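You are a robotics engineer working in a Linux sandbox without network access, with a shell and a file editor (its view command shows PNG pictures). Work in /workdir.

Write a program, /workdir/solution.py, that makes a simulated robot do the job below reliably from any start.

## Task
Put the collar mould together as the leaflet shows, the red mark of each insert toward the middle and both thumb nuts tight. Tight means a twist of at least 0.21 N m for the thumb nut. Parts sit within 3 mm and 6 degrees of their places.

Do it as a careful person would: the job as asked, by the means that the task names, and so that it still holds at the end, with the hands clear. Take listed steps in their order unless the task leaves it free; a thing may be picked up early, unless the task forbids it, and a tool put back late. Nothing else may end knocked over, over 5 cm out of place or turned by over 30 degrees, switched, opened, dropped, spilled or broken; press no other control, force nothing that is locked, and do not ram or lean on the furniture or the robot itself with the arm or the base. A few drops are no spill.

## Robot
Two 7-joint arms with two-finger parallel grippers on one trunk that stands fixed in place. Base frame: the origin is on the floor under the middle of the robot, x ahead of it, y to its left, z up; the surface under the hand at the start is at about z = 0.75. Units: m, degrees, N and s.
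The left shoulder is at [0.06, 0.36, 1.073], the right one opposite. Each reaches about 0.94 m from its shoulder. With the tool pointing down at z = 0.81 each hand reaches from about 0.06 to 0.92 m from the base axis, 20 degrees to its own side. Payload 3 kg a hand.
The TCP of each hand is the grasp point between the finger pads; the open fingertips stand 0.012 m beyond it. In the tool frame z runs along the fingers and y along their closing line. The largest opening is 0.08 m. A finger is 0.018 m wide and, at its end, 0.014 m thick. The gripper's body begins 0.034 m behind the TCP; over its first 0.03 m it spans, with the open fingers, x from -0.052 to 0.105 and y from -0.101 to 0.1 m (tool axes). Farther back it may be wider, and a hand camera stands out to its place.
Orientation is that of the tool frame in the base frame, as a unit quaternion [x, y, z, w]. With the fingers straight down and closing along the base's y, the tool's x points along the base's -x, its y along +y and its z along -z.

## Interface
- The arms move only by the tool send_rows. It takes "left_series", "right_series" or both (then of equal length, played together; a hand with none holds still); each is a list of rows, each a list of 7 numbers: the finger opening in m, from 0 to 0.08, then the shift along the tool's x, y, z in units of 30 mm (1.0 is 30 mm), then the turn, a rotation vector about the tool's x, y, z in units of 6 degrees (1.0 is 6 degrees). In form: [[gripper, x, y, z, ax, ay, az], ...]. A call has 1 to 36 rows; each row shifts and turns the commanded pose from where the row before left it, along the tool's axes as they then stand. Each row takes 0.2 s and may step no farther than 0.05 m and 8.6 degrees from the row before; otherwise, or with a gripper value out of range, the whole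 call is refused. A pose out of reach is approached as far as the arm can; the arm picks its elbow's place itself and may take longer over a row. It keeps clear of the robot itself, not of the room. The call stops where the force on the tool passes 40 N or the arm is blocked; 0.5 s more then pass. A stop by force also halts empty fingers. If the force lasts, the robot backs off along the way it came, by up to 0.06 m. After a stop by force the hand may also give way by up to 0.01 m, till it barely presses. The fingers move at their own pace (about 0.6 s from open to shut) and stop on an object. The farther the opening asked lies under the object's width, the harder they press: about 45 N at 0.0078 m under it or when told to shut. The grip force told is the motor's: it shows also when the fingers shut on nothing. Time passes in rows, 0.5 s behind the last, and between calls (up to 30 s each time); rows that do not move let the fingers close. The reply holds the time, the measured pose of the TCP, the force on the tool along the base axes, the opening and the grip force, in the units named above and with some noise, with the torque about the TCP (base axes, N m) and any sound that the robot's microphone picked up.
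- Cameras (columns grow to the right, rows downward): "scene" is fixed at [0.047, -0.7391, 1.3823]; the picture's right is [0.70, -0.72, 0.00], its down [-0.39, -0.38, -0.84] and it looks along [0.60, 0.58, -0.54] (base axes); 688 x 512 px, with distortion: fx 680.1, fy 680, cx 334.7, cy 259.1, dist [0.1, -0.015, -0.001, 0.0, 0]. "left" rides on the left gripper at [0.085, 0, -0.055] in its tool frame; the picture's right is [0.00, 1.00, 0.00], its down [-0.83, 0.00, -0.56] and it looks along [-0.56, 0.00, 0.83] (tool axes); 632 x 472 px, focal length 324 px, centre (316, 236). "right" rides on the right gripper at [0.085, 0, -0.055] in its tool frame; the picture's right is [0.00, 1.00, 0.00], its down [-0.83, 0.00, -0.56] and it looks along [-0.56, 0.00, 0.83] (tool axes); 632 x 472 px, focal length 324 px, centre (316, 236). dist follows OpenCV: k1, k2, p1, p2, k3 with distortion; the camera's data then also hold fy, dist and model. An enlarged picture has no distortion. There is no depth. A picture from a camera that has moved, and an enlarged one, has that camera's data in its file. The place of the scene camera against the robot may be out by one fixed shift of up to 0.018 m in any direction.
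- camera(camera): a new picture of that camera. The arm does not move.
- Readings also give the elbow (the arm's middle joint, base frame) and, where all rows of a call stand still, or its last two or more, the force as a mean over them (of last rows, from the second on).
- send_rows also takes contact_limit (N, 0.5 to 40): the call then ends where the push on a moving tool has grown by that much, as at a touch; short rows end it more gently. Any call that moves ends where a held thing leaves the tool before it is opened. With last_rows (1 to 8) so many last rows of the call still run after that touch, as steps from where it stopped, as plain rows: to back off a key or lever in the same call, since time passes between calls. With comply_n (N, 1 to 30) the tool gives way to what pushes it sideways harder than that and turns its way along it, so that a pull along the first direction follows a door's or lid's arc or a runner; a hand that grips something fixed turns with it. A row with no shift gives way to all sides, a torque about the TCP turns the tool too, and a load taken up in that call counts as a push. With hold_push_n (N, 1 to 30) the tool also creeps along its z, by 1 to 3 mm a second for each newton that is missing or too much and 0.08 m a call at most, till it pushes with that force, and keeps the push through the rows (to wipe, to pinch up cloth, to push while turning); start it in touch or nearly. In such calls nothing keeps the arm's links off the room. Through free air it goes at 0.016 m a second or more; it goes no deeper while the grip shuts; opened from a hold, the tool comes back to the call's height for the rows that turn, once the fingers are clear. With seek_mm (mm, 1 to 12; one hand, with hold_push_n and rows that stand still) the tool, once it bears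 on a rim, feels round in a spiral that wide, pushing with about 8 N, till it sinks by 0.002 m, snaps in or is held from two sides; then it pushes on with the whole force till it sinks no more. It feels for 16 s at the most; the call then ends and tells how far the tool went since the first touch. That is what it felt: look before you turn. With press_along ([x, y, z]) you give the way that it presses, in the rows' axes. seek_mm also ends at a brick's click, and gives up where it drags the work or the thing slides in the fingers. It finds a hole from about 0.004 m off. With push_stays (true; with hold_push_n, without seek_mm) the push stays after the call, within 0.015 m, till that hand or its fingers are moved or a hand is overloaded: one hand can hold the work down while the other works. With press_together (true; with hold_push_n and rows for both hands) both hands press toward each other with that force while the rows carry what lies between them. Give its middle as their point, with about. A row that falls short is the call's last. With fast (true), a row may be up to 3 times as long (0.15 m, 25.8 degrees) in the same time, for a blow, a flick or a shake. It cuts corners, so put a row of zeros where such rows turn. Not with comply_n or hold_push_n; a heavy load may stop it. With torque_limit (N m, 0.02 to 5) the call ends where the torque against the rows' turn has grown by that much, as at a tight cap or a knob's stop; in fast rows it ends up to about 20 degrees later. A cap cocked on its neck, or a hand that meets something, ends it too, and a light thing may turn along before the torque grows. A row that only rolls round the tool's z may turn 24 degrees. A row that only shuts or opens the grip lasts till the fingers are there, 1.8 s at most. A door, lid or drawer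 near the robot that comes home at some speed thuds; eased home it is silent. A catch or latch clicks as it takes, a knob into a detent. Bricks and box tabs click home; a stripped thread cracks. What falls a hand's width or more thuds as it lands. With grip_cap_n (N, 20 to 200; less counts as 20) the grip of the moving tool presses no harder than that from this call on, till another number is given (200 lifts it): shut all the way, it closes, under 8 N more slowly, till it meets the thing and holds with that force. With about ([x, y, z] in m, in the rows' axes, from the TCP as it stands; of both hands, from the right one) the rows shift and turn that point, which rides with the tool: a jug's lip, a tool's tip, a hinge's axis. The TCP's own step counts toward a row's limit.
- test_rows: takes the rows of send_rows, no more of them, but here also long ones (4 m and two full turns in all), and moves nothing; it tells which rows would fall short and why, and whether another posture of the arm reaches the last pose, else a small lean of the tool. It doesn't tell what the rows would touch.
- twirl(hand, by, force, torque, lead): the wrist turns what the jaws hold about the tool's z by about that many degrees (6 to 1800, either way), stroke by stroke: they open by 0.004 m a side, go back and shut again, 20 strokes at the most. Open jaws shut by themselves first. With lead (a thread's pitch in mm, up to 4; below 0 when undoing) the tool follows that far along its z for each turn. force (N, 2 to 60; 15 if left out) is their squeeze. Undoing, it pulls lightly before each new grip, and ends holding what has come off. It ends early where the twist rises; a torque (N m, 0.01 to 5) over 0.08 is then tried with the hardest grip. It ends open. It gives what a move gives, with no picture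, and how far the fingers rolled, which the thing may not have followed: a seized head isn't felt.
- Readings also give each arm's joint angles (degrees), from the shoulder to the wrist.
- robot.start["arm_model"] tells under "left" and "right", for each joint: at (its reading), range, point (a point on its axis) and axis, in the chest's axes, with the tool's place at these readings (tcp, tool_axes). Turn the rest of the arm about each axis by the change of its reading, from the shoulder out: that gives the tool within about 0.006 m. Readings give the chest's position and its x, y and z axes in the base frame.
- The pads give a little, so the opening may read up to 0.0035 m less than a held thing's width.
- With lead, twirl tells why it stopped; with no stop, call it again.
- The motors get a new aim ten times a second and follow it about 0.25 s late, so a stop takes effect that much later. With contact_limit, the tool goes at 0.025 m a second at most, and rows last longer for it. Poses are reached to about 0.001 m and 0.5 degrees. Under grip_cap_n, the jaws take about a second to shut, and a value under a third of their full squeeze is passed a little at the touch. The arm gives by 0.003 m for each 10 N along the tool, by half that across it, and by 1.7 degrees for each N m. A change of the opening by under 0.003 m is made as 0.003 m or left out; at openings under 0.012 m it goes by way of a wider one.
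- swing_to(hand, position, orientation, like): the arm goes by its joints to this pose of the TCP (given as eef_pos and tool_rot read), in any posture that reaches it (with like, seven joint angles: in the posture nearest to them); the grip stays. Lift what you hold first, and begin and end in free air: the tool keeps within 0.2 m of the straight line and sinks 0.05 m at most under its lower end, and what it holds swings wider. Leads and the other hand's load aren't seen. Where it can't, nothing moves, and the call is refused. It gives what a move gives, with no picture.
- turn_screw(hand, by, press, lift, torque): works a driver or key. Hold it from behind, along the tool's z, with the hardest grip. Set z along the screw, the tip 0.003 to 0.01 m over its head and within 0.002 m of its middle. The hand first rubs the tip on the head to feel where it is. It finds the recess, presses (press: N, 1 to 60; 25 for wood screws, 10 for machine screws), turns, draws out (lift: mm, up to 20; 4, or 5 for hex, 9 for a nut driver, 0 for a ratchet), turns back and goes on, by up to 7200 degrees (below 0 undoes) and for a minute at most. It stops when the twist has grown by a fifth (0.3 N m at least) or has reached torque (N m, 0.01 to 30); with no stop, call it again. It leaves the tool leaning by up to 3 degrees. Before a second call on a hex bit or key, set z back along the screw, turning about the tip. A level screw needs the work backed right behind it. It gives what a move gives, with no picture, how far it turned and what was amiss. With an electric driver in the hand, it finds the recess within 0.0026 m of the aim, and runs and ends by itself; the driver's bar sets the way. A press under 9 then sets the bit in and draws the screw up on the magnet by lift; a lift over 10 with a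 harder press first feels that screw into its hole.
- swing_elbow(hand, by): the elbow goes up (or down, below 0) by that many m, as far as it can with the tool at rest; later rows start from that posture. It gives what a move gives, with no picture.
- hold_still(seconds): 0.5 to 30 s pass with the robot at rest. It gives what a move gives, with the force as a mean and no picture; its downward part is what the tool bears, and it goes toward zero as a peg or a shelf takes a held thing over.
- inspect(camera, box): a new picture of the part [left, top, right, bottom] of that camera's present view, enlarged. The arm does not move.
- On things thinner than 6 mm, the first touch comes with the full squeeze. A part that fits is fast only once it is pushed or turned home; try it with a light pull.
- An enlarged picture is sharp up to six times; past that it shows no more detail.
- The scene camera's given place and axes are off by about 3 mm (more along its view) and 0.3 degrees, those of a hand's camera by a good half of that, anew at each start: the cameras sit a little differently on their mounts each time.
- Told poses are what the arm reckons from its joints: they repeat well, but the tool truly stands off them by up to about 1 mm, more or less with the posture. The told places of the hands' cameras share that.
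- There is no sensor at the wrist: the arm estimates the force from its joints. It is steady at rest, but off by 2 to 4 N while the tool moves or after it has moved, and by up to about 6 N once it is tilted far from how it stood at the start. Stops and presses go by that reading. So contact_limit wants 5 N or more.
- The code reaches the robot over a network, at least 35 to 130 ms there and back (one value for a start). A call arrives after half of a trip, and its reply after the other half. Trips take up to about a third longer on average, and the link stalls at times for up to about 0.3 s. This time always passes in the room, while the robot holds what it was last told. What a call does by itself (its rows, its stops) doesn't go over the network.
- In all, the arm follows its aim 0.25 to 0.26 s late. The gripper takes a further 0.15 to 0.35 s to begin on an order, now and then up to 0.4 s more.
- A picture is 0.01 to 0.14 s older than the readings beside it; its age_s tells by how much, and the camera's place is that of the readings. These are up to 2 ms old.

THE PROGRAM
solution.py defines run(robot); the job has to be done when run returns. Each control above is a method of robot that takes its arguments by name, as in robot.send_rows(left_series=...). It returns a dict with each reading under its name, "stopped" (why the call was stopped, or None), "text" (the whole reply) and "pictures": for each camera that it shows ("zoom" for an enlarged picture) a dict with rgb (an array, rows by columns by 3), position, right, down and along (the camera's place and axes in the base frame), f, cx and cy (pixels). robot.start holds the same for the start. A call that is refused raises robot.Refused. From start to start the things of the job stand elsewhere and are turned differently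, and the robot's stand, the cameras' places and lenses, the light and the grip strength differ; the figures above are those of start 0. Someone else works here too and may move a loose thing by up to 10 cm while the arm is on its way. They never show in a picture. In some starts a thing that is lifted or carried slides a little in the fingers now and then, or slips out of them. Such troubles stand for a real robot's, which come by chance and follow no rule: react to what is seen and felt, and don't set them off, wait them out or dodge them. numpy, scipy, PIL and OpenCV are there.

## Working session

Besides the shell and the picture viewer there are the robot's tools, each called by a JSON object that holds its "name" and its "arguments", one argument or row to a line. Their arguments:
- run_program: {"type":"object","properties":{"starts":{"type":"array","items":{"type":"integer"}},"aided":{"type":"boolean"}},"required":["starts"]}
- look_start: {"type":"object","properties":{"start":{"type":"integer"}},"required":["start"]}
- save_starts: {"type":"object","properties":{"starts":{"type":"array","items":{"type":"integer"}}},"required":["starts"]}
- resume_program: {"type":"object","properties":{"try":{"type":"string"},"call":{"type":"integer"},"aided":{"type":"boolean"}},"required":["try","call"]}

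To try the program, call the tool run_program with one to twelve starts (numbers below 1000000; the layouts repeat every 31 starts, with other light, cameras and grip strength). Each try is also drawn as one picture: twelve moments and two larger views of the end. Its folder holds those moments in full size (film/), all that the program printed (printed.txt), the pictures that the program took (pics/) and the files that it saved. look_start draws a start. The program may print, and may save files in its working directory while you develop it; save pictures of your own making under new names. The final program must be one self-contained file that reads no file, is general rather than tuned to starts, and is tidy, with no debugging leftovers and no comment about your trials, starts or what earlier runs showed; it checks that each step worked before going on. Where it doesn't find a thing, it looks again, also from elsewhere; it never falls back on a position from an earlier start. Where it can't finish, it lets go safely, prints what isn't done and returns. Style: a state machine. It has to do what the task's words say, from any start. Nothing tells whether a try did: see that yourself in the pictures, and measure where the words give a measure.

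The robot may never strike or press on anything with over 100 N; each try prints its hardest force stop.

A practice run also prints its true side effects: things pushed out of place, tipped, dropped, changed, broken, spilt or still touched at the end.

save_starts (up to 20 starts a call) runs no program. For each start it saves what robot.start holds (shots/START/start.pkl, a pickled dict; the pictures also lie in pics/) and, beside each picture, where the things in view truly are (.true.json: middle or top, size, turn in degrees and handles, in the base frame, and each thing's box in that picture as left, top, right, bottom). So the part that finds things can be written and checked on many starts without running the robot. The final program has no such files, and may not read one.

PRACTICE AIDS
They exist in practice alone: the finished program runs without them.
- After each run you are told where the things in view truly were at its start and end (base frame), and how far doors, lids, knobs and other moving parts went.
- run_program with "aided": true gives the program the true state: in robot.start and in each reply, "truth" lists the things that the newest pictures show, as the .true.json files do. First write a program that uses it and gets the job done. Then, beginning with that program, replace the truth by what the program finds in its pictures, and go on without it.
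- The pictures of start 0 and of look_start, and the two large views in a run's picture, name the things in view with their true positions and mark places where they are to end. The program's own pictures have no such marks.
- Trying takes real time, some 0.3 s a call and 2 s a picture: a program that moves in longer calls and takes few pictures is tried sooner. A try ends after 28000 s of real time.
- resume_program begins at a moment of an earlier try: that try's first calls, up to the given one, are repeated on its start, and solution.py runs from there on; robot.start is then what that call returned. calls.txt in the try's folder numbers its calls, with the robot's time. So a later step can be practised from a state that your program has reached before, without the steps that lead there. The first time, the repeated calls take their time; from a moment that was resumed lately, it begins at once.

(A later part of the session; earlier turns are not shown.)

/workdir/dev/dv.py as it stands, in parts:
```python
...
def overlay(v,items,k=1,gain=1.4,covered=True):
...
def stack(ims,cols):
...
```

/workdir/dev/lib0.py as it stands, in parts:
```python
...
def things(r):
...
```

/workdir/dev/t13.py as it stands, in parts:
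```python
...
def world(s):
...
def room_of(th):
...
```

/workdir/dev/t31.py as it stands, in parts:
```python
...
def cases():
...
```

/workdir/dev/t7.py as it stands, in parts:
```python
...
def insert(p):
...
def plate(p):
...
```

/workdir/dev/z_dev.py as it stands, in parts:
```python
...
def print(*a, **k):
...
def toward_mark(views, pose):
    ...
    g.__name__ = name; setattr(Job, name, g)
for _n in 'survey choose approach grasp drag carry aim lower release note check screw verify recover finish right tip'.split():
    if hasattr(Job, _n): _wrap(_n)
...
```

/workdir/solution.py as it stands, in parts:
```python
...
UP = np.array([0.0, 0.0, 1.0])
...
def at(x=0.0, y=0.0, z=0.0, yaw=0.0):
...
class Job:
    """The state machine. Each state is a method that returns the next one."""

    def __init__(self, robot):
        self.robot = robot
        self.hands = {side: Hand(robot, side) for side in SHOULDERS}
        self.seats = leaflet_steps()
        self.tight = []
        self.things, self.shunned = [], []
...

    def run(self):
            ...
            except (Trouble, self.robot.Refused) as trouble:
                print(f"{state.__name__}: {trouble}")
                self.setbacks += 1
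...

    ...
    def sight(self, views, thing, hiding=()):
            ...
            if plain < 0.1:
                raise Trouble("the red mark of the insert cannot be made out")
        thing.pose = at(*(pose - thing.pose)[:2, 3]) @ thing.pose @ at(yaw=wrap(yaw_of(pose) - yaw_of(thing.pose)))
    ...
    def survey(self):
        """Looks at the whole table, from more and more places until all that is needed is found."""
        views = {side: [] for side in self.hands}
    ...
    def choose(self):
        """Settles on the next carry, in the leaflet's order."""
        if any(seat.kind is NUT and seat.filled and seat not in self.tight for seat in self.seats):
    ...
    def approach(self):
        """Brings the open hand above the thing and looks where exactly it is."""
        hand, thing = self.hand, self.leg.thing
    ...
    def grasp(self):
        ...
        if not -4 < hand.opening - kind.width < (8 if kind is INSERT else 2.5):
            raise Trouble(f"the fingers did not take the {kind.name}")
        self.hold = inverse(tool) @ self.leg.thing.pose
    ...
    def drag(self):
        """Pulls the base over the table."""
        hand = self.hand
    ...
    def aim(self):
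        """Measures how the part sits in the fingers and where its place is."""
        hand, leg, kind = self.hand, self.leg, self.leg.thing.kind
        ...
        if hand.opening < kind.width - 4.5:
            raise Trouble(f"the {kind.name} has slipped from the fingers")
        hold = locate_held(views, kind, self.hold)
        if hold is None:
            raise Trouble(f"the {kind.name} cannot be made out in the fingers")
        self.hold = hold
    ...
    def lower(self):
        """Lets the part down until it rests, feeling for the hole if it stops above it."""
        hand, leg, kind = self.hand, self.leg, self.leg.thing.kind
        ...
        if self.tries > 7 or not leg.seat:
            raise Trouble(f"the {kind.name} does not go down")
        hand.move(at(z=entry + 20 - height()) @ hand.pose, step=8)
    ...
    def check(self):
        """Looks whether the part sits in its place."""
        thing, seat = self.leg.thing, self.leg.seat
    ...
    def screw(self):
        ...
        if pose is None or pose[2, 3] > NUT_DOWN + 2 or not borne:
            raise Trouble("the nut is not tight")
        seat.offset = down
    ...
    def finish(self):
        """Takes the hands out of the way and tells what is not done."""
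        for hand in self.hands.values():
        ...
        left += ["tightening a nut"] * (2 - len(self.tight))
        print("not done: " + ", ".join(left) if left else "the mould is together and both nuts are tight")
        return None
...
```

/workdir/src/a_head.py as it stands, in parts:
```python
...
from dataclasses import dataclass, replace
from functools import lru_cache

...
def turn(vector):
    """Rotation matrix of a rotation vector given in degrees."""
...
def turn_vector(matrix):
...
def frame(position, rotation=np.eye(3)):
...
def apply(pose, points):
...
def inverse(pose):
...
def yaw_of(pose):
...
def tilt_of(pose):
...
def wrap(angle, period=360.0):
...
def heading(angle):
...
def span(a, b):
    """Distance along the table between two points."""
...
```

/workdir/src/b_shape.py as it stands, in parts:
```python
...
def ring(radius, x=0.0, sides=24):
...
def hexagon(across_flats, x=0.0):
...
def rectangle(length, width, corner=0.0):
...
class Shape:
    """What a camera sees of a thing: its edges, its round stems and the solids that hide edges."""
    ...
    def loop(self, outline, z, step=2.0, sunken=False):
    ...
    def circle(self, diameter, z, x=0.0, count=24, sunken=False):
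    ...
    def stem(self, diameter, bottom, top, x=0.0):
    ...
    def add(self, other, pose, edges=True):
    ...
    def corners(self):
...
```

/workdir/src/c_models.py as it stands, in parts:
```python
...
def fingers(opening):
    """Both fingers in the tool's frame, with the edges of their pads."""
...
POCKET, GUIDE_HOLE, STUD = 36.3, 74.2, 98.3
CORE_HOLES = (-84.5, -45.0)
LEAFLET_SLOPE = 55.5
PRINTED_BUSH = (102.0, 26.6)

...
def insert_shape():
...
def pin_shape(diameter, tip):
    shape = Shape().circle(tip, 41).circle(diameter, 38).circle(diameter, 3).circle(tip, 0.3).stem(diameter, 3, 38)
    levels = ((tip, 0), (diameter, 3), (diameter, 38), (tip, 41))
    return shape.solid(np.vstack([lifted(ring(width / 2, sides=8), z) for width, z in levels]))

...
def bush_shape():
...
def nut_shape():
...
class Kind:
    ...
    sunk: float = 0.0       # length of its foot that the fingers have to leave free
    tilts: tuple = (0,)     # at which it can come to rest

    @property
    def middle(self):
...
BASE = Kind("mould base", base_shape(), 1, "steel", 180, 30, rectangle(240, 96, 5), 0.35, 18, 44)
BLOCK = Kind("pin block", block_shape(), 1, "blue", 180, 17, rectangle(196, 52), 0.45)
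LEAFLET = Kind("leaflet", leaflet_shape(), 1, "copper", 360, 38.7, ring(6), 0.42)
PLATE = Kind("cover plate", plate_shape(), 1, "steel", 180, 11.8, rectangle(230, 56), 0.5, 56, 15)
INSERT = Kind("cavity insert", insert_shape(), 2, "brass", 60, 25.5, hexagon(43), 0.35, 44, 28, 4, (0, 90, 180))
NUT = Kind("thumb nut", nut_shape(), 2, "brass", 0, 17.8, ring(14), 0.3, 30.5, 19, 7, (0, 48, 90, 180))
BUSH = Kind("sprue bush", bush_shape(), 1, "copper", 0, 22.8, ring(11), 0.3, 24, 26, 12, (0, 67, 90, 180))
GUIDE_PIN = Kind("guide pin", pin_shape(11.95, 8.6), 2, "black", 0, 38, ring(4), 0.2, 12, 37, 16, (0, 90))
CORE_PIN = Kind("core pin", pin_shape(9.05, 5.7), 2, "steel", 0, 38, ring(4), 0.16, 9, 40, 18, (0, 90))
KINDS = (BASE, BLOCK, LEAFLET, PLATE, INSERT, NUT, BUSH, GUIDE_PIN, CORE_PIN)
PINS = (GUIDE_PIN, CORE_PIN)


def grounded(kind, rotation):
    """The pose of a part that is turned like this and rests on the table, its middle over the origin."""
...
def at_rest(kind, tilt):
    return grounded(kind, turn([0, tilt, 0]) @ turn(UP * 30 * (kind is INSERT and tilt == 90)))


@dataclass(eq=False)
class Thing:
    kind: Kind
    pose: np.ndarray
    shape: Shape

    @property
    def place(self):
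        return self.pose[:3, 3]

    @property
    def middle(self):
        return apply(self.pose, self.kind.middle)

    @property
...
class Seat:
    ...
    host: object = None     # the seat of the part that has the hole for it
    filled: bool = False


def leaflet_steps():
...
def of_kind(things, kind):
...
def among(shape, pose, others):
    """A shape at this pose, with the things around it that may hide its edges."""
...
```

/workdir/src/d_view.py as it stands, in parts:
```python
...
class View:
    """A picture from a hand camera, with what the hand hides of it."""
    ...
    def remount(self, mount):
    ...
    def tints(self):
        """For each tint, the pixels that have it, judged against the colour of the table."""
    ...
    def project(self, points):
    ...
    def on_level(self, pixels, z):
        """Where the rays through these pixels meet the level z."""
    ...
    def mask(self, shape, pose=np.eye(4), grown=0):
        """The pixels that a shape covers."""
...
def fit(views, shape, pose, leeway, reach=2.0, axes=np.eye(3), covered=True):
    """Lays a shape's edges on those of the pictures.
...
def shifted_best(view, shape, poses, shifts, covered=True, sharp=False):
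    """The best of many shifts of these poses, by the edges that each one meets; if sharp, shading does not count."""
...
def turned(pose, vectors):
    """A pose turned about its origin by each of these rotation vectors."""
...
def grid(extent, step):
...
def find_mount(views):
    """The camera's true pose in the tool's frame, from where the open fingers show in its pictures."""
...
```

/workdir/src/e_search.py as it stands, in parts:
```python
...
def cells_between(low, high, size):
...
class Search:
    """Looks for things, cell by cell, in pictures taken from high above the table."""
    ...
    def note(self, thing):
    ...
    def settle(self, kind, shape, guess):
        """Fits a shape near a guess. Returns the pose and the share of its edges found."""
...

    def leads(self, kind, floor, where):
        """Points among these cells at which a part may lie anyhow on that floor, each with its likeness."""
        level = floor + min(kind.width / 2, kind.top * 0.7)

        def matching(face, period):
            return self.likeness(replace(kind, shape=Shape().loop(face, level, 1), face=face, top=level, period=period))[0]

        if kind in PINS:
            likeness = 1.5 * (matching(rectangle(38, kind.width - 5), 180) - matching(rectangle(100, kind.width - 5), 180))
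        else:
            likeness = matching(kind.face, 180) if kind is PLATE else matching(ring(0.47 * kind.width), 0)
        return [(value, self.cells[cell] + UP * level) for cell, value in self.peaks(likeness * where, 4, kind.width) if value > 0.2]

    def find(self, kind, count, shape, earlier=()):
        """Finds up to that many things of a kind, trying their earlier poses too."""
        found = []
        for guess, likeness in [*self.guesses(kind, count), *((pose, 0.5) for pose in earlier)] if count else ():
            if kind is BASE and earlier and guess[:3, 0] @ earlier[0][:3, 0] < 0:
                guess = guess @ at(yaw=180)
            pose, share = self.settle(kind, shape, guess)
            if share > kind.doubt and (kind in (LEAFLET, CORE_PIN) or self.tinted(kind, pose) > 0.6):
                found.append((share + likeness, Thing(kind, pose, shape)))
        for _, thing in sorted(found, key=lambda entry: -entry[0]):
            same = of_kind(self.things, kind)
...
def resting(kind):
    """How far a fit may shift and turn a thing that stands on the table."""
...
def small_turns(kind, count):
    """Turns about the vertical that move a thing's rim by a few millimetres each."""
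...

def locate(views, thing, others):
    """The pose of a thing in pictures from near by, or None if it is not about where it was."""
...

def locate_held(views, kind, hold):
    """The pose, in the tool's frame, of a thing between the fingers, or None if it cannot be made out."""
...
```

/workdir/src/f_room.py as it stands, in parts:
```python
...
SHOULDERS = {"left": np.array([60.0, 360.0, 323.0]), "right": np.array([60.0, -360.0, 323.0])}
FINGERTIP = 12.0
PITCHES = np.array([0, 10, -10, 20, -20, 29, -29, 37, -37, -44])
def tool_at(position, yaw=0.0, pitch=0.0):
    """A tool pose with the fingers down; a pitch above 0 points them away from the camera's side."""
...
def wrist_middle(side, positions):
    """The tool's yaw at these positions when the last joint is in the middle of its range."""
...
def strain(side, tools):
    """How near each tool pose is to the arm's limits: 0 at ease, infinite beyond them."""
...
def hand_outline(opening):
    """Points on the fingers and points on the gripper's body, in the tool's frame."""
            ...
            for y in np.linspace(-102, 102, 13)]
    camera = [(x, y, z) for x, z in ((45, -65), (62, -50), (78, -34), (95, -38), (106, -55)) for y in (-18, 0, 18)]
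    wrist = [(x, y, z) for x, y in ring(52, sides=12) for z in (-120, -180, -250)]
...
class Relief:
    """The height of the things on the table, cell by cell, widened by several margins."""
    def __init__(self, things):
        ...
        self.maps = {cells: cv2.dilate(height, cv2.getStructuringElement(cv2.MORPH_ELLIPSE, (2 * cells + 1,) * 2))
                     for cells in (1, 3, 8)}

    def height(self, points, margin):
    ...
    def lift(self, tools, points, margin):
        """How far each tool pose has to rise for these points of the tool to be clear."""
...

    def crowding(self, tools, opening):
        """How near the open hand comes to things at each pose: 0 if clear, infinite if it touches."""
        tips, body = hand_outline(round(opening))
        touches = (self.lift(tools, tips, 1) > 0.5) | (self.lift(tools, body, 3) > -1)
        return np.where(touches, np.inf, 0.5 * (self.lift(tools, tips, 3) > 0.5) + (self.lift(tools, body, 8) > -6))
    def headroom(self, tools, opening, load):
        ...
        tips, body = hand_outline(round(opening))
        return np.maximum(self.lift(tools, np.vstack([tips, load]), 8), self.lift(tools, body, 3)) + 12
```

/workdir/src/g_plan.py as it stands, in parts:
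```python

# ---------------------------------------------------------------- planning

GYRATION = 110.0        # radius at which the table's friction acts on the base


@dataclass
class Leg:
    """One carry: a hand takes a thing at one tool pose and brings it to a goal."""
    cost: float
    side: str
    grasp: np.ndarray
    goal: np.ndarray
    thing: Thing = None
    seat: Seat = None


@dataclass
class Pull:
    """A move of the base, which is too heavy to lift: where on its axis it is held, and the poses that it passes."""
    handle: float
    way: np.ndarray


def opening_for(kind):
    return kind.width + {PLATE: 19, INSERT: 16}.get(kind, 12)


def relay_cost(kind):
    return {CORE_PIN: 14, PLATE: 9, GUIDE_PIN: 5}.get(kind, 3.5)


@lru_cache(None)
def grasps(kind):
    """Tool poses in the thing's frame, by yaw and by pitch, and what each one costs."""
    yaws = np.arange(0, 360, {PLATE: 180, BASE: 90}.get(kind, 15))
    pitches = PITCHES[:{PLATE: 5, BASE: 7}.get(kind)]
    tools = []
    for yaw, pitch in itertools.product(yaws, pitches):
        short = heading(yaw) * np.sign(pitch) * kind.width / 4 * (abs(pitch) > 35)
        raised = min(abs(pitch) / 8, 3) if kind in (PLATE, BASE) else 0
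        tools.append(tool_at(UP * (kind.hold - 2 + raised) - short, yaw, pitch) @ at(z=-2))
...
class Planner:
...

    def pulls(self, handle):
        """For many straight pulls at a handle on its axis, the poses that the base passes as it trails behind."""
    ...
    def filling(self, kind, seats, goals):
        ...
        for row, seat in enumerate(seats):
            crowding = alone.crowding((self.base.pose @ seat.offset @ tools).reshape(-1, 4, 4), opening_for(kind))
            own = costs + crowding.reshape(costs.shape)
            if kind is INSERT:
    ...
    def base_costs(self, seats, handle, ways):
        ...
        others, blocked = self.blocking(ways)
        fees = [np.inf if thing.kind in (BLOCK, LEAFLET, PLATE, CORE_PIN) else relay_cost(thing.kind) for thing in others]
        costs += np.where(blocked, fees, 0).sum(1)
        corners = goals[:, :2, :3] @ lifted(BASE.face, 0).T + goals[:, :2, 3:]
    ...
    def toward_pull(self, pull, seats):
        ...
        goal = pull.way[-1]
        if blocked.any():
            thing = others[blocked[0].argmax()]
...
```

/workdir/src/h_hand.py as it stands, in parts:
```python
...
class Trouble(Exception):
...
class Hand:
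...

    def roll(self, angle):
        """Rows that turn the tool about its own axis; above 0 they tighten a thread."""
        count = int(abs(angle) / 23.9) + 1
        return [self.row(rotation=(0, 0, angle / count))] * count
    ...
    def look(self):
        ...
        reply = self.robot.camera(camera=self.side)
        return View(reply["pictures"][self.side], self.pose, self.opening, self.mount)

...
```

```bash
cd /workdir && cp -r src src_bak1 && python - <<'EOF'
import re
def sub(path, old, new, count=1):
    s = open(path).read()
    assert old in s, (path, old)
    open(path, 'w').write(s.replace(old, new, count))

# models
sub('src/c_models.py', '''PINS = (GUIDE_PIN, CORE_PIN)
''', '''PINS = (GUIDE_PIN, CORE_PIN)
FLOORS = (0, 17, 30, 42, 54)    # the table and the tops of the pin block, the base, the inserts and the plate
''')
sub('src/c_models.py', '''    return grounded(kind, turn([0, tilt, 0]) @ turn(UP * 30 * (kind is INSERT and tilt == 90)))
''', '''    return grounded(kind, turn([0, tilt, 0]) @ turn(UP * 30 * (kind is INSERT and tilt == 90)))


def bearing(pose):
    """The direction along the table in which a part's top leans or, if it does not lean, its yaw."""
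    return np.degrees(np.arctan2(pose[1, 2], pose[0, 2])) if 25 < tilt_of(pose) < 155 else yaw_of(pose)


def settled(kind, pose):
    """A measured pose, put right on the floor and at the tilt at which the part evidently rests."""
    x, y, z = apply(pose, kind.middle)
    for floor, tilt in itertools.product(FLOORS, kind.tilts):
        rest = at(x, y, floor, bearing(pose)) @ at_rest(kind, tilt)
        if abs(tilt - tilt_of(pose)) < 6 and abs(apply(rest, kind.middle)[2] - z) < 2.5:
            return rest
    return pose
''')

# search
s = open('src/e_search.py').read()
a = s.index('    def leads(self, kind, floor, where):'); b = s.index('    def find(self')
s = s[:a] + '''    def leads(self, kind, floor, where):
        """Points among these cells at which a part may lie anyhow on that floor, each with its likeness."""
        level = floor + min(kind.width / 2, kind.top * 0.7)

        def matching(face, period):
            outline = replace(kind, shape=Shape().loop(face, level, 1), face=face, top=level, period=period)
            return self.likeness(outline)[0]

        if kind in PINS:
            short, endless = (matching(rectangle(length, kind.width - 5), 180) for length in (38, 100))
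            likeness = 1.5 * (short - endless)
        else:
            likeness = matching(kind.face, 180) if kind is PLATE else matching(ring(0.47 * kind.width), 0)
        peaks = self.peaks(likeness * where, 4, kind.width)
        return [(value, self.cells[cell] + UP * level) for cell, value in peaks if value > 0.15]

''' + s[b:]
s = s.replace('''    def find(self, kind, count, shape, earlier=()):
        """Finds up to that many things of a kind, trying their earlier poses too."""''', '''    def find(self, kind, count, shape, earlier=(), phantoms=()):
        """Finds up to that many upright things of a kind, trying their earlier poses too."""''')
s = s.replace('''            pose, share = self.settle(kind, shape, guess)
''', '''            pose, share = self.settle(kind, shape, guess)
            if any(span(phantom.place, pose[:3, 3]) < 6 for phantom in of_kind(phantoms, kind)):
                continue
''')
a = s.index('def locate(views, thing, others):'); b = s.index('def locate_held(')
s = s[:a] + '''def leads(views, things, room, kind, lost_at):
    """The likeliest points for a part that no longer stands upright on the table, the best first."""
    cells = cells_between(room[0] - 60, room[1] + 60, 1.25)
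    heights = Relief(things).height(cells, 1)
    table, tops = Search(views, cells), Search(views, cells)
    for thing in things:
        table.note(thing)
    found = table.leads(kind, 0, True)
    for floor in FLOORS[1:]:
        where = np.abs(heights - floor) < 1.5
        found += tops.leads(kind, floor, where) if where.any() else []
    found.sort(key=lambda lead: -lead[0] - 0.25 * np.exp(-span(lead[1], lost_at) / 120))
    return [point for _, point in found[:8]]


def locate(views, thing, others):
    """The pose of an upright thing that is about where it was, and the share of its edges found."""
    shape = among(thing.shape, thing.pose, others)
    pose = shifted_best(views[0], shape, turned(thing.pose, small_turns(thing.kind, 2)), grid(7, 0.7))
    return fit(views, shape, pose, resting(thing.kind), 2)


def locate_resting(views, kind, point, floor, tilt, others):
    """The pose of a part near a point, if it rests on that floor at that tilt, and the share of its edges found."""
    rest = at(z=floor) @ at_rest(kind, tilt)
    x, y, _ = views[0].on_level(views[0].project(point), apply(rest, kind.middle)[2])
    if tilt % 180:
        yaws = np.arange(0, 180, 5) if kind in PINS else np.arange(0, 360, 9)
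    else:
        yaws = np.arange(0, kind.period or 1, 4)
    pose = shifted_best(views[0], kind.shape, [at(x, y, 0, yaw) @ rest for yaw in yaws], grid(12, 1))
    shape = among(kind.shape, pose, others)
    if kind in PINS and tilt:
        x, y, _ = apply(pose, kind.middle)
        poses = [at(x, y, 0, yaw_of(pose) + yaw) @ rest for yaw in np.arange(-7.5, 8, 1.5)]
        pose = shifted_best(views[-1], kind.shape, poses, grid(6, 0.3), sharp=True)
        return fit(views, shape, pose, (1, 1, 0.5, 1, 1, 2), 0.8)
    pose, _ = fit(views, shape, pose, (2, 2, 0.8, 3, 3, 5), 2)
    return fit(views, shape, pose, (2, 2, 0.8, 3, 3, 5), 2)


def locate_part(views, kind, point, others, believed=None):
    """The pose of a part that stands as believed or rests in any other way near a point; None if there is none."""
    options = []
    if believed and not believed.toppled:
        pose, share = locate(views, believed, others)
        if share > 0.72:
            return pose
        options.append((pose, share, 0.5))
    heights = Relief(others).height(point + grid(12, 6), 1)
    for floor, tilt in itertools.product(FLOORS, kind.tilts):
        if (np.abs(heights - floor) < 1.5).any() or not floor:
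            options.append((*locate_resting(views, kind, point, floor, tilt, others), 0.47 if tilt else 0.65))
    view, best, best_merit = views[0], None, 0.0
    tinted = view.tints()[kind.tint]
    unexplained = ~np.any([view.mask(other.shape, other.pose, 1) for other in others], 0)
    for pose, share, needed in options:
        own = view.mask(kind.shape, pose)
        spilt = tinted & unexplained & view.mask(kind.shape, pose, 14)
        overlap = 1.0 if kind.tint == "steel" else (own & tinted).sum() / max(1, (own | spilt).sum())
        merit = share + overlap / 2 + 0.04 * (tilt_of(pose) < 25)
        taken = any(span(other.middle, apply(pose, kind.middle)) < 8 for other in of_kind(others, kind))
        if share > needed and overlap > 0.5 and merit > best_merit and not taken:
            best, best_merit = pose, merit
    return best


''' + s[b:]
open('src/e_search.py', 'w').write(s)

# room
sub('src/f_room.py', '''    camera = [(x, y, z)''', '''    body += [(-52, y, -46) for y in range(-60, 61, 15)]
    camera = [(x, y, z)''')
sub('src/f_room.py', '''                     for cells in (1, 3, 8)}''', '''                     for cells in (0, 1, 3, 8)}''')
sub('src/f_room.py', '''    def crowding(self, tools, opening):
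        """How near the open hand comes to things at each pose: 0 if clear, infinite if it touches."""
        tips, body = hand_outline(round(opening))
        touches = (self.lift(tools, tips, 1) > 0.5)''', '''    def crowding(self, tools, opening, margin=1):
        """How near the open hand comes to things at each pose: 0 if clear, infinite if it touches."""
        tips, body = hand_outline(round(opening))
        touches = (self.lift(tools, tips, margin) > 0.5)''')
EOF
cat > dev/t34.py <<'EOF'
from t31 import *
ims=[]
for run,H,T,cs in cases():
    for V,kind,c,t,others in cs:
        t0=time.time(); p=locate_part(V,kind,c+[3,-4,0],others)
        if p is None: print(run[:3],kind.name[:6],t['tilt'],int(c[2]),'NONE'); continue
        q=settled(kind,p)
        print(run[:3],kind.name[:6],'true',t['tilt'],int(c[2]),'err %.1f tilt %.0f'%(np.linalg.norm(apply(p,kind.middle)-c),tilt_of(p)),'settled %.0f dz %.1f'%(tilt_of(q),apply(q,kind.middle)[2]-c[2]),'%.0fs'%(time.time()-t0),flush=True)
EOF
cd dev && time python t34.py
```

```text
026 cavity true 0 43 err 2.4 tilt 0 settled 0 dz -0.5 3s
026 guide  true 90 6 err 1.7 tilt 90 settled 90 dz -0.0 1s
026 cavity true 180 13 err 1.8 tilt 179 settled 180 dz -0.3 1s
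026 core p true 90 5 err 1.4 tilt 90 settled 90 dz -0.5 1s
026 guide  true 90 6 err 1.5 tilt 90 settled 90 dz -0.0 1s
026 sprue  true 0 11 err 1.8 tilt 0 settled 0 dz 0.0 1s
026 thumb  true 48 13 err 1.8 tilt 47 settled 48 dz -0.8 1s
026 thumb  true 90 16 err 1.0 tilt 88 settled 90 dz -0.8 1s
026 cavity 180 13 NONE
026 core p 54 30 NONE
026 guide  true 90 6 err 0.5 tilt 90 settled 90 dz -0.0 1s
026 cavity true 90 38 err 19.7 tilt 85 settled 90 dz -16.2 3s
026 core p true 90 5 err 0.6 tilt 90 settled 90 dz -0.5 2s
026 guide  true 90 6 err 0.5 tilt 90 settled 90 dz -0.0 1s
026 sprue  true 0 11 err 1.1 tilt 0 settled 0 dz 0.0 1s
026 thumb  true 0 9 err 0.8 tilt 1 settled 0 dz -0.2 1s
026 thumb  true 48 13 err 0.8 tilt 45 settled 48 dz -0.8 1s
026 cavity true 11 43 err 0.5 tilt 10 settled 10 dz -0.2 3s
026 core p true 90 5 err 0.6 tilt 90 settled 90 dz -0.5 1s
026 guide  true 90 6 err 0.6 tilt 90 settled 90 dz -0.0 1s
026 cavity true 0 13 err 0.8 tilt 1 settled 0 dz -0.4 1s
026 core p true 0 50 err 0.7 tilt 0 settled 0 dz 0.5 2s
026 guide  true 90 6 err 0.4 tilt 90 settled 90 dz -0.0 1s
026 sprue  true 0 11 err 0.2 tilt 0 settled 0 dz 0.0 1s
026 thumb  true 0 9 err 0.7 tilt 1 settled 0 dz -0.2 1s
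026 thumb  true 180 9 err 0.7 tilt 178 settled 180 dz -0.6 1s
027 core p true 90 21 err 1.0 tilt 90 settled 90 dz 0.5 2s
027 core p true 90 22 err 0.4 tilt 90 settled 90 dz -0.5 2s
027 sprue  true 180 11 err 0.8 tilt 179 settled 180 dz -0.0 1s
027 thumb  true 0 9 err 1.0 tilt 2 settled 0 dz -0.2 1s
027 core p true 90 5 err 0.8 tilt 90 settled 90 dz -0.5 2s
027 guide  true 90 6 err 0.4 tilt 90 settled 90 dz -0.0 1s
027 core p true 90 22 err 0.9 tilt 90 settled 90 dz -0.5 2s
027 sprue  true 90 12 err 0.7 tilt 89 settled 90 dz -0.0 1s
027 thumb  true 180 9 err 1.3 tilt 178 settled 180 dz -0.6 1s
027 thumb  true 0 9 err 0.3 tilt 1 settled 0 dz -0.2 1s
027 core p true 0 24 err 3.8 tilt 1 settled 0 dz -3.5 2s
027 core p true 90 21 err 0.7 tilt 90 settled 90 dz 0.5 2s
027 sprue  true 0 11 err 0.4 tilt 0 settled 0 dz 0.0 1s
027 thumb  true 180 9 err 1.0 tilt 178 settled 180 dz -0.6 1s
027 thumb  true 0 9 err 1.1 tilt 1 settled 0 dz -0.2 1s
027 core p true 90 4 err 27.5 tilt 90 settled 90 dz 17.5 2s
027 sprue  true 180 11 err 0.7 tilt 179 settled 180 dz -0.0 1s
027 thumb  true 180 9 err 1.5 tilt 177 settled 180 dz -0.6 1s
027 thumb  true 48 13 err 2.5 tilt 48 settled 48 dz -0.8 1s
real	1m4.907s
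user	1m5.477s
sys	0m1.715s
```

```bash
cd /workdir/dev && cat > t35.py <<'EOF'
from t31 import *
ims=[]
for run,H,T,cs in cases():
    for V,kind,c,t,others in cs:
        if not ((run=='027_start27' and kind is CORE_PIN) or (run=='026_start12' and (kind is INSERT or t['tilt']==54))): continue
        print(run,kind.name,c,t['tilt'])
        for floor,tilt in itertools.product((0,17,30),kind.tilts):
            p,s=locate_resting(V,kind,c+[3,-4,0],floor,tilt,others); print('  ',floor,tilt,'%.2f'%s,apply(p,kind.middle)-c)
        p=locate_part(V,kind,c+[3,-4,0],others)
        ims.append(cv2.resize(overlay(V[1],[(kind.shape,p)] if p is not None else []),(500,374),interpolation=cv2.INTER_AREA))
stack(ims,3)
EOF
python t35.py
```

```text
026_start12 cavity insert [655. 342.  13.] 180
   0 0 0.24 [15.37 -4.3  -0.45]
   0 90 0.38 [  3.03 -10.96   9.04]
   0 180 0.21 [14.11 -3.42 -0.37]
   17 0 0.20 [ 1.88 -0.77 16.7 ]
   17 90 0.33 [-8.23 -7.79 25.67]
   17 180 0.22 [ 0.27 -0.4  16.66]
   30 0 0.22 [-7.8   2.53 29.62]
   30 90 0.31 [-12.8   -6.97  39.06]
   30 180 0.20 [-6.55  1.77 29.69]
026_start12 core pin [678. 162.  30.] 54
   0 0 0.43 [ 3.1   4.39 -9.37]
   0 90 0.00 [  7.71   2.29 -25.47]
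   17 0 0.48 [-9.21  4.16  7.55]
   17 90 0.00 [18.76 -4.24 -8.47]
   30 0 0.57 [-18.86   4.65  20.4 ]
   30 90 0.33 [ 4.21 -0.83  4.52]
026_start12 cavity insert [696. 163.  38.] 90
   0 0 0.25 [ 10.18  -6.21 -25.49]
   0 90 0.70 [ 12.96  -1.8  -14.73]
   0 180 0.00 [ 10.48  -6.62 -25.35]
   17 0 0.34 [-3.6  -2.64 -8.85]
   17 90 0.81 [-1.3  -0.01  1.3 ]
   17 180 0.37 [ 0.32 -4.05 -8.56]
   30 0 0.38 [-9.06 -0.12  4.69]
   30 90 0.48 [-9.41 -2.24 13.76]
   30 180 0.46 [-9.38 -0.63  4.89]
027_start27 core pin [682.  -3.   4.] 90
   0 0 0.34 [-12.48  -4.71  16.59]
   0 90 0.28 [20.64 -6.09  0.52]
   17 0 0.51 [-16.02   1.71  33.31]
   17 90 0.49 [ -1.16 -21.27  17.43]
   30 0 0.52 [-44.17  -2.36  46.52]
   30 90 0.41 [-5.19 -3.85 30.52]
```

View /workdir/dev/v.png

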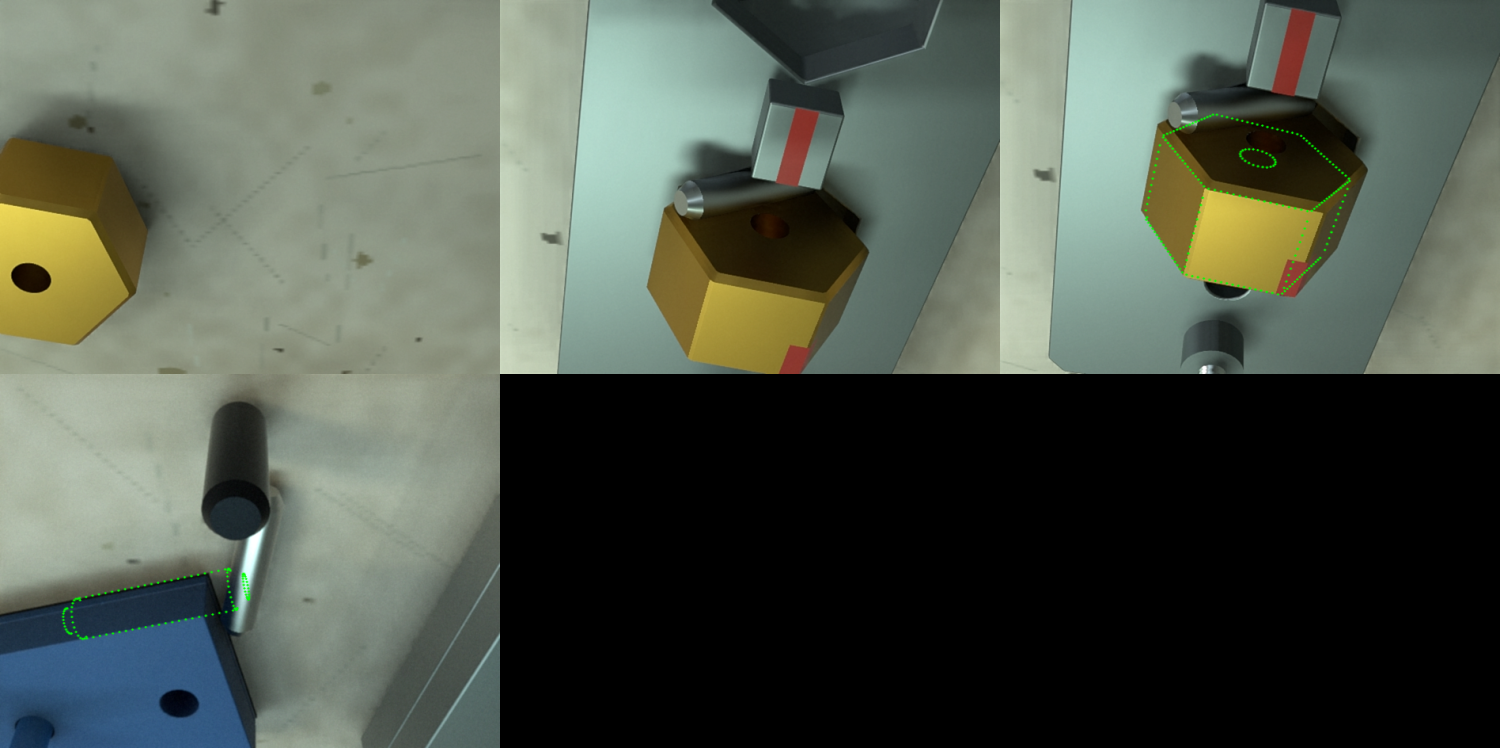

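```bash
cd /workdir && python - <<'EOF'
s = open('src/e_search.py').read()
a = s.index('def locate_resting('); b = s.index('def locate_held(')
s = s[:a] + '''def locate_resting(views, kind, rest, places, others):
    """The pose of a part that rests like this at one of these places, and the share of its edges found."""
    if 0 < tilt_of(rest) < 179:
        yaws = np.arange(0, 180, 5) if kind in PINS else np.arange(0, 360, 9)
    else:
        yaws = np.arange(0, kind.period or 1, 4)
    middle = places.mean(0)
    pose = shifted_best(views[0], kind.shape, [at(*middle, yaw) @ rest for yaw in yaws], places - middle)
    shape = among(kind.shape, pose, others)
    if kind in PINS and tilt_of(rest):
        x, y, _ = apply(pose, kind.middle)
        poses = [at(x, y, 0, yaw_of(pose) + yaw) @ rest for yaw in np.arange(-7.5, 8, 1.5)]
        pose = shifted_best(views[-1], kind.shape, poses, grid(6, 0.3), sharp=True)
        return fit(views, shape, pose, (1, 1, 0.5, 1, 1, 2), 0.8)
    pose, _ = fit(views, shape, pose, (2, 2, 0.8, 3, 3, 5), 2)
    return fit(views, shape, pose, (2, 2, 0.8, 3, 3, 5), 2)


def locate_part(views, kind, point, others, believed=None):
    """The pose of a part that stands as believed or rests in any other way near a point; None if there is none."""
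    view, options = views[0], []
    if believed and not believed.toppled:
        pose, share = locate(views, believed, others)
        if share > 0.72:
            return pose
        options.append((pose, share, 0.5))
    relief = Relief(others)
    for floor, tilt in itertools.product(FLOORS, kind.tilts):
        rest = at(z=floor) @ at_rest(kind, tilt)
        places = view.on_level(view.project(point), apply(rest, kind.middle)[2]) * [1, 1, 0] + grid(12, 1)
        places = places[np.abs(relief.height(places, 0) - floor) < 1.5]
        if len(places):
            options.append((*locate_resting(views, kind, rest, places, others), 0.47 if tilt else 0.65))
    tinted = view.tints()[kind.tint]
    stray = tinted & ~np.any([view.mask(other.shape, other.pose, 1) for other in others], 0) & (kind.tint != "steel")
    best, best_merit = None, 0.0
    for pose, share, needed in options:
        own = view.mask(kind.shape, pose)
        overlap = (own & tinted).sum() / max(1, (own | (stray & view.mask(kind.shape, pose, 14))).sum())
        merit = share + overlap / 2 + 0.04 * (tilt_of(pose) < 25)
        taken = any(span(other.middle, apply(pose, kind.middle)) < 8 for other in of_kind(others, kind))
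        if share > needed and overlap > 0.5 and merit > best_merit and not taken:
            best, best_merit = pose, merit
    return best


''' + s[b:]
open('src/e_search.py', 'w').write(s)
EOF
cd dev && time python t34.py | awk '$6!="0" || 1' | cut -c1-70 | grep -v "true 0 .*tilt [012] settled 0 dz -\?0" 
```

```text
026 guide  true 90 6 err 1.7 tilt 90 settled 90 dz -0.0 1s
026 cavity true 180 13 err 1.8 tilt 179 settled 180 dz -0.3 1s
026 core p true 90 5 err 1.4 tilt 90 settled 90 dz -0.5 1s
026 guide  true 90 6 err 1.5 tilt 90 settled 90 dz -0.0 1s
026 thumb  true 48 13 err 1.8 tilt 47 settled 48 dz -0.8 1s
026 thumb  true 90 16 err 1.0 tilt 88 settled 90 dz -0.8 1s
026 cavity 180 13 NONE
026 core p 54 30 NONE
026 guide  true 90 6 err 0.5 tilt 90 settled 90 dz -0.0 1s
026 cavity true 90 38 err 16.8 tilt 89 settled 90 dz 13.8 1s
026 core p true 90 5 err 0.6 tilt 90 settled 90 dz -0.5 2s
026 guide  true 90 6 err 0.5 tilt 90 settled 90 dz -0.0 1s
026 thumb  true 48 13 err 0.8 tilt 45 settled 48 dz -0.8 1s
026 cavity true 11 43 err 0.5 tilt 10 settled 10 dz -0.2 1s
026 core p true 90 5 err 0.6 tilt 90 settled 90 dz -0.5 1s
026 guide  true 90 6 err 0.6 tilt 90 settled 90 dz -0.0 1s
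026 guide  true 90 6 err 0.4 tilt 90 settled 90 dz -0.0 1s
026 thumb  true 180 9 err 0.7 tilt 178 settled 180 dz -0.6 1s
027 core p true 90 21 err 1.0 tilt 90 settled 90 dz 0.5 2s
027 core p true 90 22 err 0.4 tilt 90 settled 90 dz -0.5 1s
027 sprue  true 180 11 err 0.8 tilt 179 settled 180 dz -0.0 2s
027 core p true 90 5 err 0.8 tilt 90 settled 90 dz -0.5 1s
027 guide  true 90 6 err 0.4 tilt 90 settled 90 dz -0.0 1s
027 core p true 90 22 err 0.9 tilt 90 settled 90 dz -0.5 2s
027 sprue  true 90 12 err 0.7 tilt 89 settled 90 dz -0.0 1s
027 thumb  true 180 9 err 1.3 tilt 178 settled 180 dz -0.6 1s
027 core p 0 24 NONE
027 core p true 90 21 err 0.7 tilt 90 settled 90 dz 0.5 1s
027 thumb  true 180 9 err 1.0 tilt 178 settled 180 dz -0.6 1s
027 core p true 90 4 err 0.9 tilt 90 settled 90 dz 0.5 2s
027 sprue  true 180 11 err 0.7 tilt 179 settled 180 dz -0.0 1s
027 thumb  true 180 9 err 1.5 tilt 177 settled 180 dz -0.6 1s
027 thumb  true 48 13 err 2.5 tilt 48 settled 48 dz -0.8 1s
real	0m55.617s
user	0m56.003s
sys	0m1.444s
```

```bash
cd /workdir && python - <<'EOF'
def sub(path, old, new, count=1):
    s = open(path).read()
    assert old in s, (path, old)
    open(path, 'w').write(s.replace(old, new, count))

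sub('src/c_models.py', '''    tilts: tuple = (0,)     # at which it can come to rest
''', '''    tilts: tuple = (0,)     # at which it can come to rest
    lean: float = 0.0       # from which it falls back on its foot
''')
sub('src/c_models.py', '''INSERT = Kind("cavity insert", insert_shape(), 2, "brass", 60, 25.5, hexagon(43), 0.35, 44, 28, 4, (0, 90, 180))
NUT = Kind("thumb nut", nut_shape(), 2, "brass", 0, 17.8, ring(14), 0.3, 30.5, 19, 7, (0, 48, 90, 180))
BUSH = Kind("sprue bush", bush_shape(), 1, "copper", 0, 22.8, ring(11), 0.3, 24, 26, 12, (0, 67, 90, 180))
''', '''INSERT = Kind("cavity insert", insert_shape(), 2, "brass", 60, 25.5, hexagon(43), 0.35, 44, 28, 4, (0, 90, 180), 30)
NUT = Kind("thumb nut", nut_shape(), 2, "brass", 0, 17.8, ring(14), 0.3, 30.5, 19, 7, (0, 48, 90, 180), 18)
BUSH = Kind("sprue bush", bush_shape(), 1, "copper", 0, 22.8, ring(11), 0.3, 24, 26, 12, (0, 67, 90, 180), 9)
''')
sub('src/c_models.py', '''PINS = (GUIDE_PIN, CORE_PIN)
''', '''PINS = (GUIDE_PIN, CORE_PIN)
END_FOR_END = frame(UP * 41, turn([180, 0, 0]))     # a pin is the same either way up
''')
sub('src/c_models.py', '''    filled: bool = False
''', '''    filled: bool = False
    tight: bool = False
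''')
sub('src/f_room.py', '''        return np.maximum(self.lift(tools, np.vstack([tips, load]), 8), self.lift(tools, body, 3)) + 12''',
'''        low = np.vstack([tips, load])
        over_pins = PIN_HEIGHT - (tools[:, 2, :3] @ low.T).min(1) - tools[:, 2, 3]
        return np.max([self.lift(tools, low, 8), self.lift(tools, body, 3), over_pins], 0) + 12''')
sub('src/c_models.py', '''CORE_HOLES = (-84.5, -45.0)
''', '''CORE_HOLES = (-84.5, -45.0)
PIN_HEIGHT = 41.0
''')
sub('src/c_models.py', 'frame(UP * 41, turn', 'frame(UP * PIN_HEIGHT, turn')
sub('src/c_models.py', '''    shape = Shape().circle(tip, 41).circle(diameter, 38).circle(diameter, 3).circle(tip, 0.3).stem(diameter, 3, 38)
    levels = ((tip, 0), (diameter, 3), (diameter, 38), (tip, 41))
''', '''    levels = ((tip, 0), (diameter, 3), (diameter, PIN_HEIGHT - 3), (tip, PIN_HEIGHT))
    shape = Shape().stem(diameter, 3, PIN_HEIGHT - 3)
    for width, z in levels:
        shape.circle(width, max(z, 0.3))
''')

s = open('src/g_plan.py').read()
a = s.index('    def pulls(self, handle):')
tail = s[a:]
head = '''

# ---------------------------------------------------------------- planning

GYRATION = 110.0        # radius at which the table's friction acts on the base
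STEEPEST = 52.0         # pitch of the tool
SPINS = np.array([at(yaw=yaw) for yaw in range(0, 360, 15)])


@dataclass
class Leg:
    """One carry: a hand takes a thing that lies at start and brings it to a goal."""
    cost: float
    side: str
    thing: Thing
    start: np.ndarray
    grasp: np.ndarray
    goal: np.ndarray
    width: float
    seat: Seat = None
    back: bool = False      # the thing only returns to where it was taken


@dataclass
class Pull:
    """A move of the base, which is too heavy to lift: where on its axis it is held, and the poses that it passes."""
    handle: float
    way: np.ndarray


def opening_for(kind, width):
    return width + {PLATE: 19, INSERT: 16}.get(kind, 12)


def relay_cost(kind):
    return {CORE_PIN: 14, PLATE: 9, GUIDE_PIN: 5}.get(kind, 3.5)


@lru_cache(None)
def grasps(kind):
    """Tool poses in the frame of an upright thing, by yaw and by pitch, and what each one costs."""
    yaws = np.arange(0, 360, {PLATE: 180, BASE: 90}.get(kind, 15))
    pitches = PITCHES[:{PLATE: 5, BASE: 7}.get(kind)]
    tools = []
    for yaw, pitch in itertools.product(yaws, pitches):
        short = heading(yaw) * np.sign(pitch) * kind.width / 4 * (abs(pitch) > 35)
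        raised = min(abs(pitch) / 8, 3) if kind in (PLATE, BASE) else 0
        tools.append(tool_at(UP * (kind.hold - 2 + raised) - short, yaw, pitch) @ at(z=-2))
    skew = np.abs(wrap(yaws, 60)) / 8 * (kind is INSERT)
    return np.reshape(tools, (len(yaws), len(pitches), 4, 4)), skew[:, None] + np.abs(pitches) / 16


def overhang(tool, direction):
    """How far the fingertips reach from the grasp point against a direction."""
    return 9 * abs(tool[:3, 0] @ direction) - FINGERTIP * (tool[:3, 2] @ direction)


def off_the_floor(kind, pose, tool):
    """A tool pose, raised till the fingertips are just above the floor on which a part lies."""
    floor = apply(pose, kind.shape.corners())[:, 2].min()
    return at(z=max(0, floor + 1 + overhang(tool, UP) - tool[2, 3])) @ tool


def slanting_grasps(kind, pose):
    """Tool poses that take a toppled part across its axis so that it can be turned upright."""
    capsized, axis = tilt_of(pose) > 155, pose[:3, 2]
    yaws = bearing(pose) + np.arange(0, 360, 60 if capsized else 180)
    for yaw, pitch in itertools.product(yaws, (-50, 27) if capsized else (-50, -44, -37, -29, -20, 10, 20, 29, 40)):
        tool = tool_at(pose[:3, 3], yaw, pitch)
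        along = kind.top if capsized else kind.sunk + 1 + overhang(tool, axis)
        yield off_the_floor(kind, pose, at(*along * axis) @ tool)


def shifting_grasps(kind, pose):
    """Tool poses that take a toppled part from above, also where it lies against something, and what each costs."""
    for quarter, pitch, aside in itertools.product(range(4), (0, 12, -12, 29), (0, 7, -7)):
        yaw = bearing(pose) + 90 * quarter
        tool = tool_at(apply(pose, kind.middle) + aside * heading(yaw), yaw, pitch)
        yield off_the_floor(kind, pose, tool), quarter % 2 + abs(pitch) / 16 + abs(aside) / 7


def width_at(kind, hold):
    """The width of a part between the fingers; hold is the tool's pose in the part's frame."""
    return np.ptp(kind.shape.corners() @ hold[:3, 1])


@lru_cache(None)
def rim_of(kind):
    """Points on the outline of a thing, at its foot and at its top."""
    outline = kind.face if kind.period else ring(kind.width / 2, sides=8)
    outline = rectangle(426, 195) + [0, 97] if kind is LEAFLET else outline
    return Shape().loop(outline, 0, 16).loop(outline, kind.top, 16).points


class Planner:
    """Chooses hands, grasps and places among the things as they are known now."""

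    def __init__(self, things, room, shunned=()):
        self.things, self.room, self.shunned = things, room, shunned
        self.base = of_kind(things, BASE)[0]

    def without(self, thing):
        return Relief([other for other in self.things if other is not thing])

    def standing(self, side, tools, costs, opening, relief, margin=1):
        """These costs, and on top what it costs this hand to stand at each tool pose."""
        costs = costs + strain(side, tools)
        for tool in (tool for hand, tool in self.shunned if hand == side):
            near = np.linalg.norm(tools[..., :3, 3] - tool[:3, 3], axis=-1) < 20
            costs += 6 * near * (np.linalg.norm(tools[..., :3, :3] - tool[:3, :3], axis=(-1, -2)) < 0.42)
        reached = np.isfinite(costs)
        costs[reached] += relief.crowding(tools[reached], opening, margin)
        return costs

    def grasp_costs(self, side, kind, pose, relief, seated=False):
        """What it costs this hand to stand at each grasp of an upright thing at that pose."""
        tools, costs = grasps(kind)
        if seated and kind is INSERT:
            costs = np.where(np.arange(len(costs))[:, None] % 12, np.inf, costs)
        return self.standing(side, pose @ tools, costs, opening_for(kind, kind.width), relief)

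    def legs(self, thing, start, goal, relief, seat=None):
        """All single carries from an upright pose to a goal. Only an insert's mark fixes the goal's yaw."""
        kind, legs = thing.kind, []
        for side in SHOULDERS:
            here = self.grasp_costs(side, kind, start, relief)
            if not np.isfinite(here).any():
                continue
            there = self.grasp_costs(side, kind, goal, relief, seat is not None)
            count = len(here)
            for shift in (0,) if kind in (INSERT, BASE) else range(count):
                spun = goal @ at(yaw=shift * 360 / count)
                costs = here + np.roll(there, -shift, 0) + abs(wrap(yaw_of(spun) - yaw_of(start))) / 400
                best = np.unravel_index(costs.argmin(), costs.shape)
                legs.append(Leg(costs[best], side, thing, start, start @ grasps(kind)[0][best], spun, kind.width, seat))
        return best_first(legs)

    def spots(self, thing, relief, toward, avoid=None):
        """Free places on the table for a thing, those on its way first."""
        (near, right), (far, left) = self.room
        places = np.array([(x, y, 0.0) for x in np.arange(near, far, 15) for y in np.arange(right, left, 20)])
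        detour = np.linalg.norm(places - thing.place, axis=1) + 1.2 * np.linalg.norm(places - toward, axis=1)
        places, poses = places[np.argsort(detour)], []
        for yaw in {INSERT: range(0, 360, 45), PLATE: range(0, 180, 30)}.get(thing.kind, (0,)):
            points = places[:, None] + apply(at(yaw=yaw), np.vstack([rim_of(thing.kind), rim_of(thing.kind) / 3]))
            free = ((points[..., :2] >= self.room[0]) & (points[..., :2] <= self.room[1])).all((1, 2))
            for heights in (relief, avoid or relief):
                free &= heights.height(points, 8).max(1) == 0
            poses += [(index, yaw) for index in np.flatnonzero(free)]
        return [at(*places[index], yaw) for index, yaw in sorted(poses)]

    def relay(self, thing, seat, base_pose, future, avoid=None):
        """Carries to a free place from which one more carry takes the thing to its seat."""
        relief, target, legs = self.without(thing), base_pose @ seat.offset, []
        if not any(np.isfinite(self.grasp_costs(side, thing.kind, thing.pose, relief)).any() for side in SHOULDERS):
            return legs
        for spot in self.spots(thing, relief, target[:3, 3], avoid):
            onward = self.legs(thing, spot, target, future, seat)[:1]
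            for leg in self.legs(thing, thing.pose, spot, relief)[:1] if onward else ():
                leg.cost += onward[0].cost + relay_cost(thing.kind) + len(legs) / 60
                legs.append(leg)
            if len(legs) >= 60:
                break
        return legs

    def goals_for(self, thing, hold, seat, spots):
        """Where a toppled part can go from a slanting grasp: groups of poses, each with its fee and its seat."""
        kind, capsized, groups = thing.kind, tilt_of(thing.pose) > 155, []
        if not capsized and kind is not INSERT:
            groups.append((self.base.pose @ seat.offset @ at(z=8 * (kind is CORE_PIN)) @ SPINS, 0, seat))
        for lean in (-103, 103) if capsized else {0, kind.lean, -kind.lean}:
            rest = at(z=2 * capsized) @ grounded(kind, turn(hold[:3, 1] * lean))
            groups.append((spots @ rest, relay_cost(kind) + abs(lean) / 20, None))
        return [group for group in groups if tilt_of(group[0][0] @ hold) > 180 - STEEPEST]

    def righting(self, thing, seat):
        """The carries that bring a toppled part to its seat, onto its foot or to where it can be turned upright."""
        kind, relief = thing.kind, self.without(thing)
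        spots = self.spots(thing, relief, (self.base.pose @ seat.offset)[:3, 3])
        spots = (np.array(spots[::len(spots) // 50 + 1])[:, None] @ SPINS[::2]).reshape(-1, 4, 4)
        rests = spots @ grounded(kind, thing.pose[:3, :3])
        legs, afterwards = [], np.full(len(rests), np.inf)
        for start in (thing.pose, thing.pose @ END_FOR_END) if kind in PINS else (thing.pose,):
            for grasp, side in itertools.product(slanting_grasps(kind, start), SHOULDERS):
                hold = inverse(start) @ grasp
                width = width_at(kind, hold)
                opening, onward = opening_for(kind, width), np.inf
                here = self.standing(side, grasp[None], 0, opening, relief)[0]
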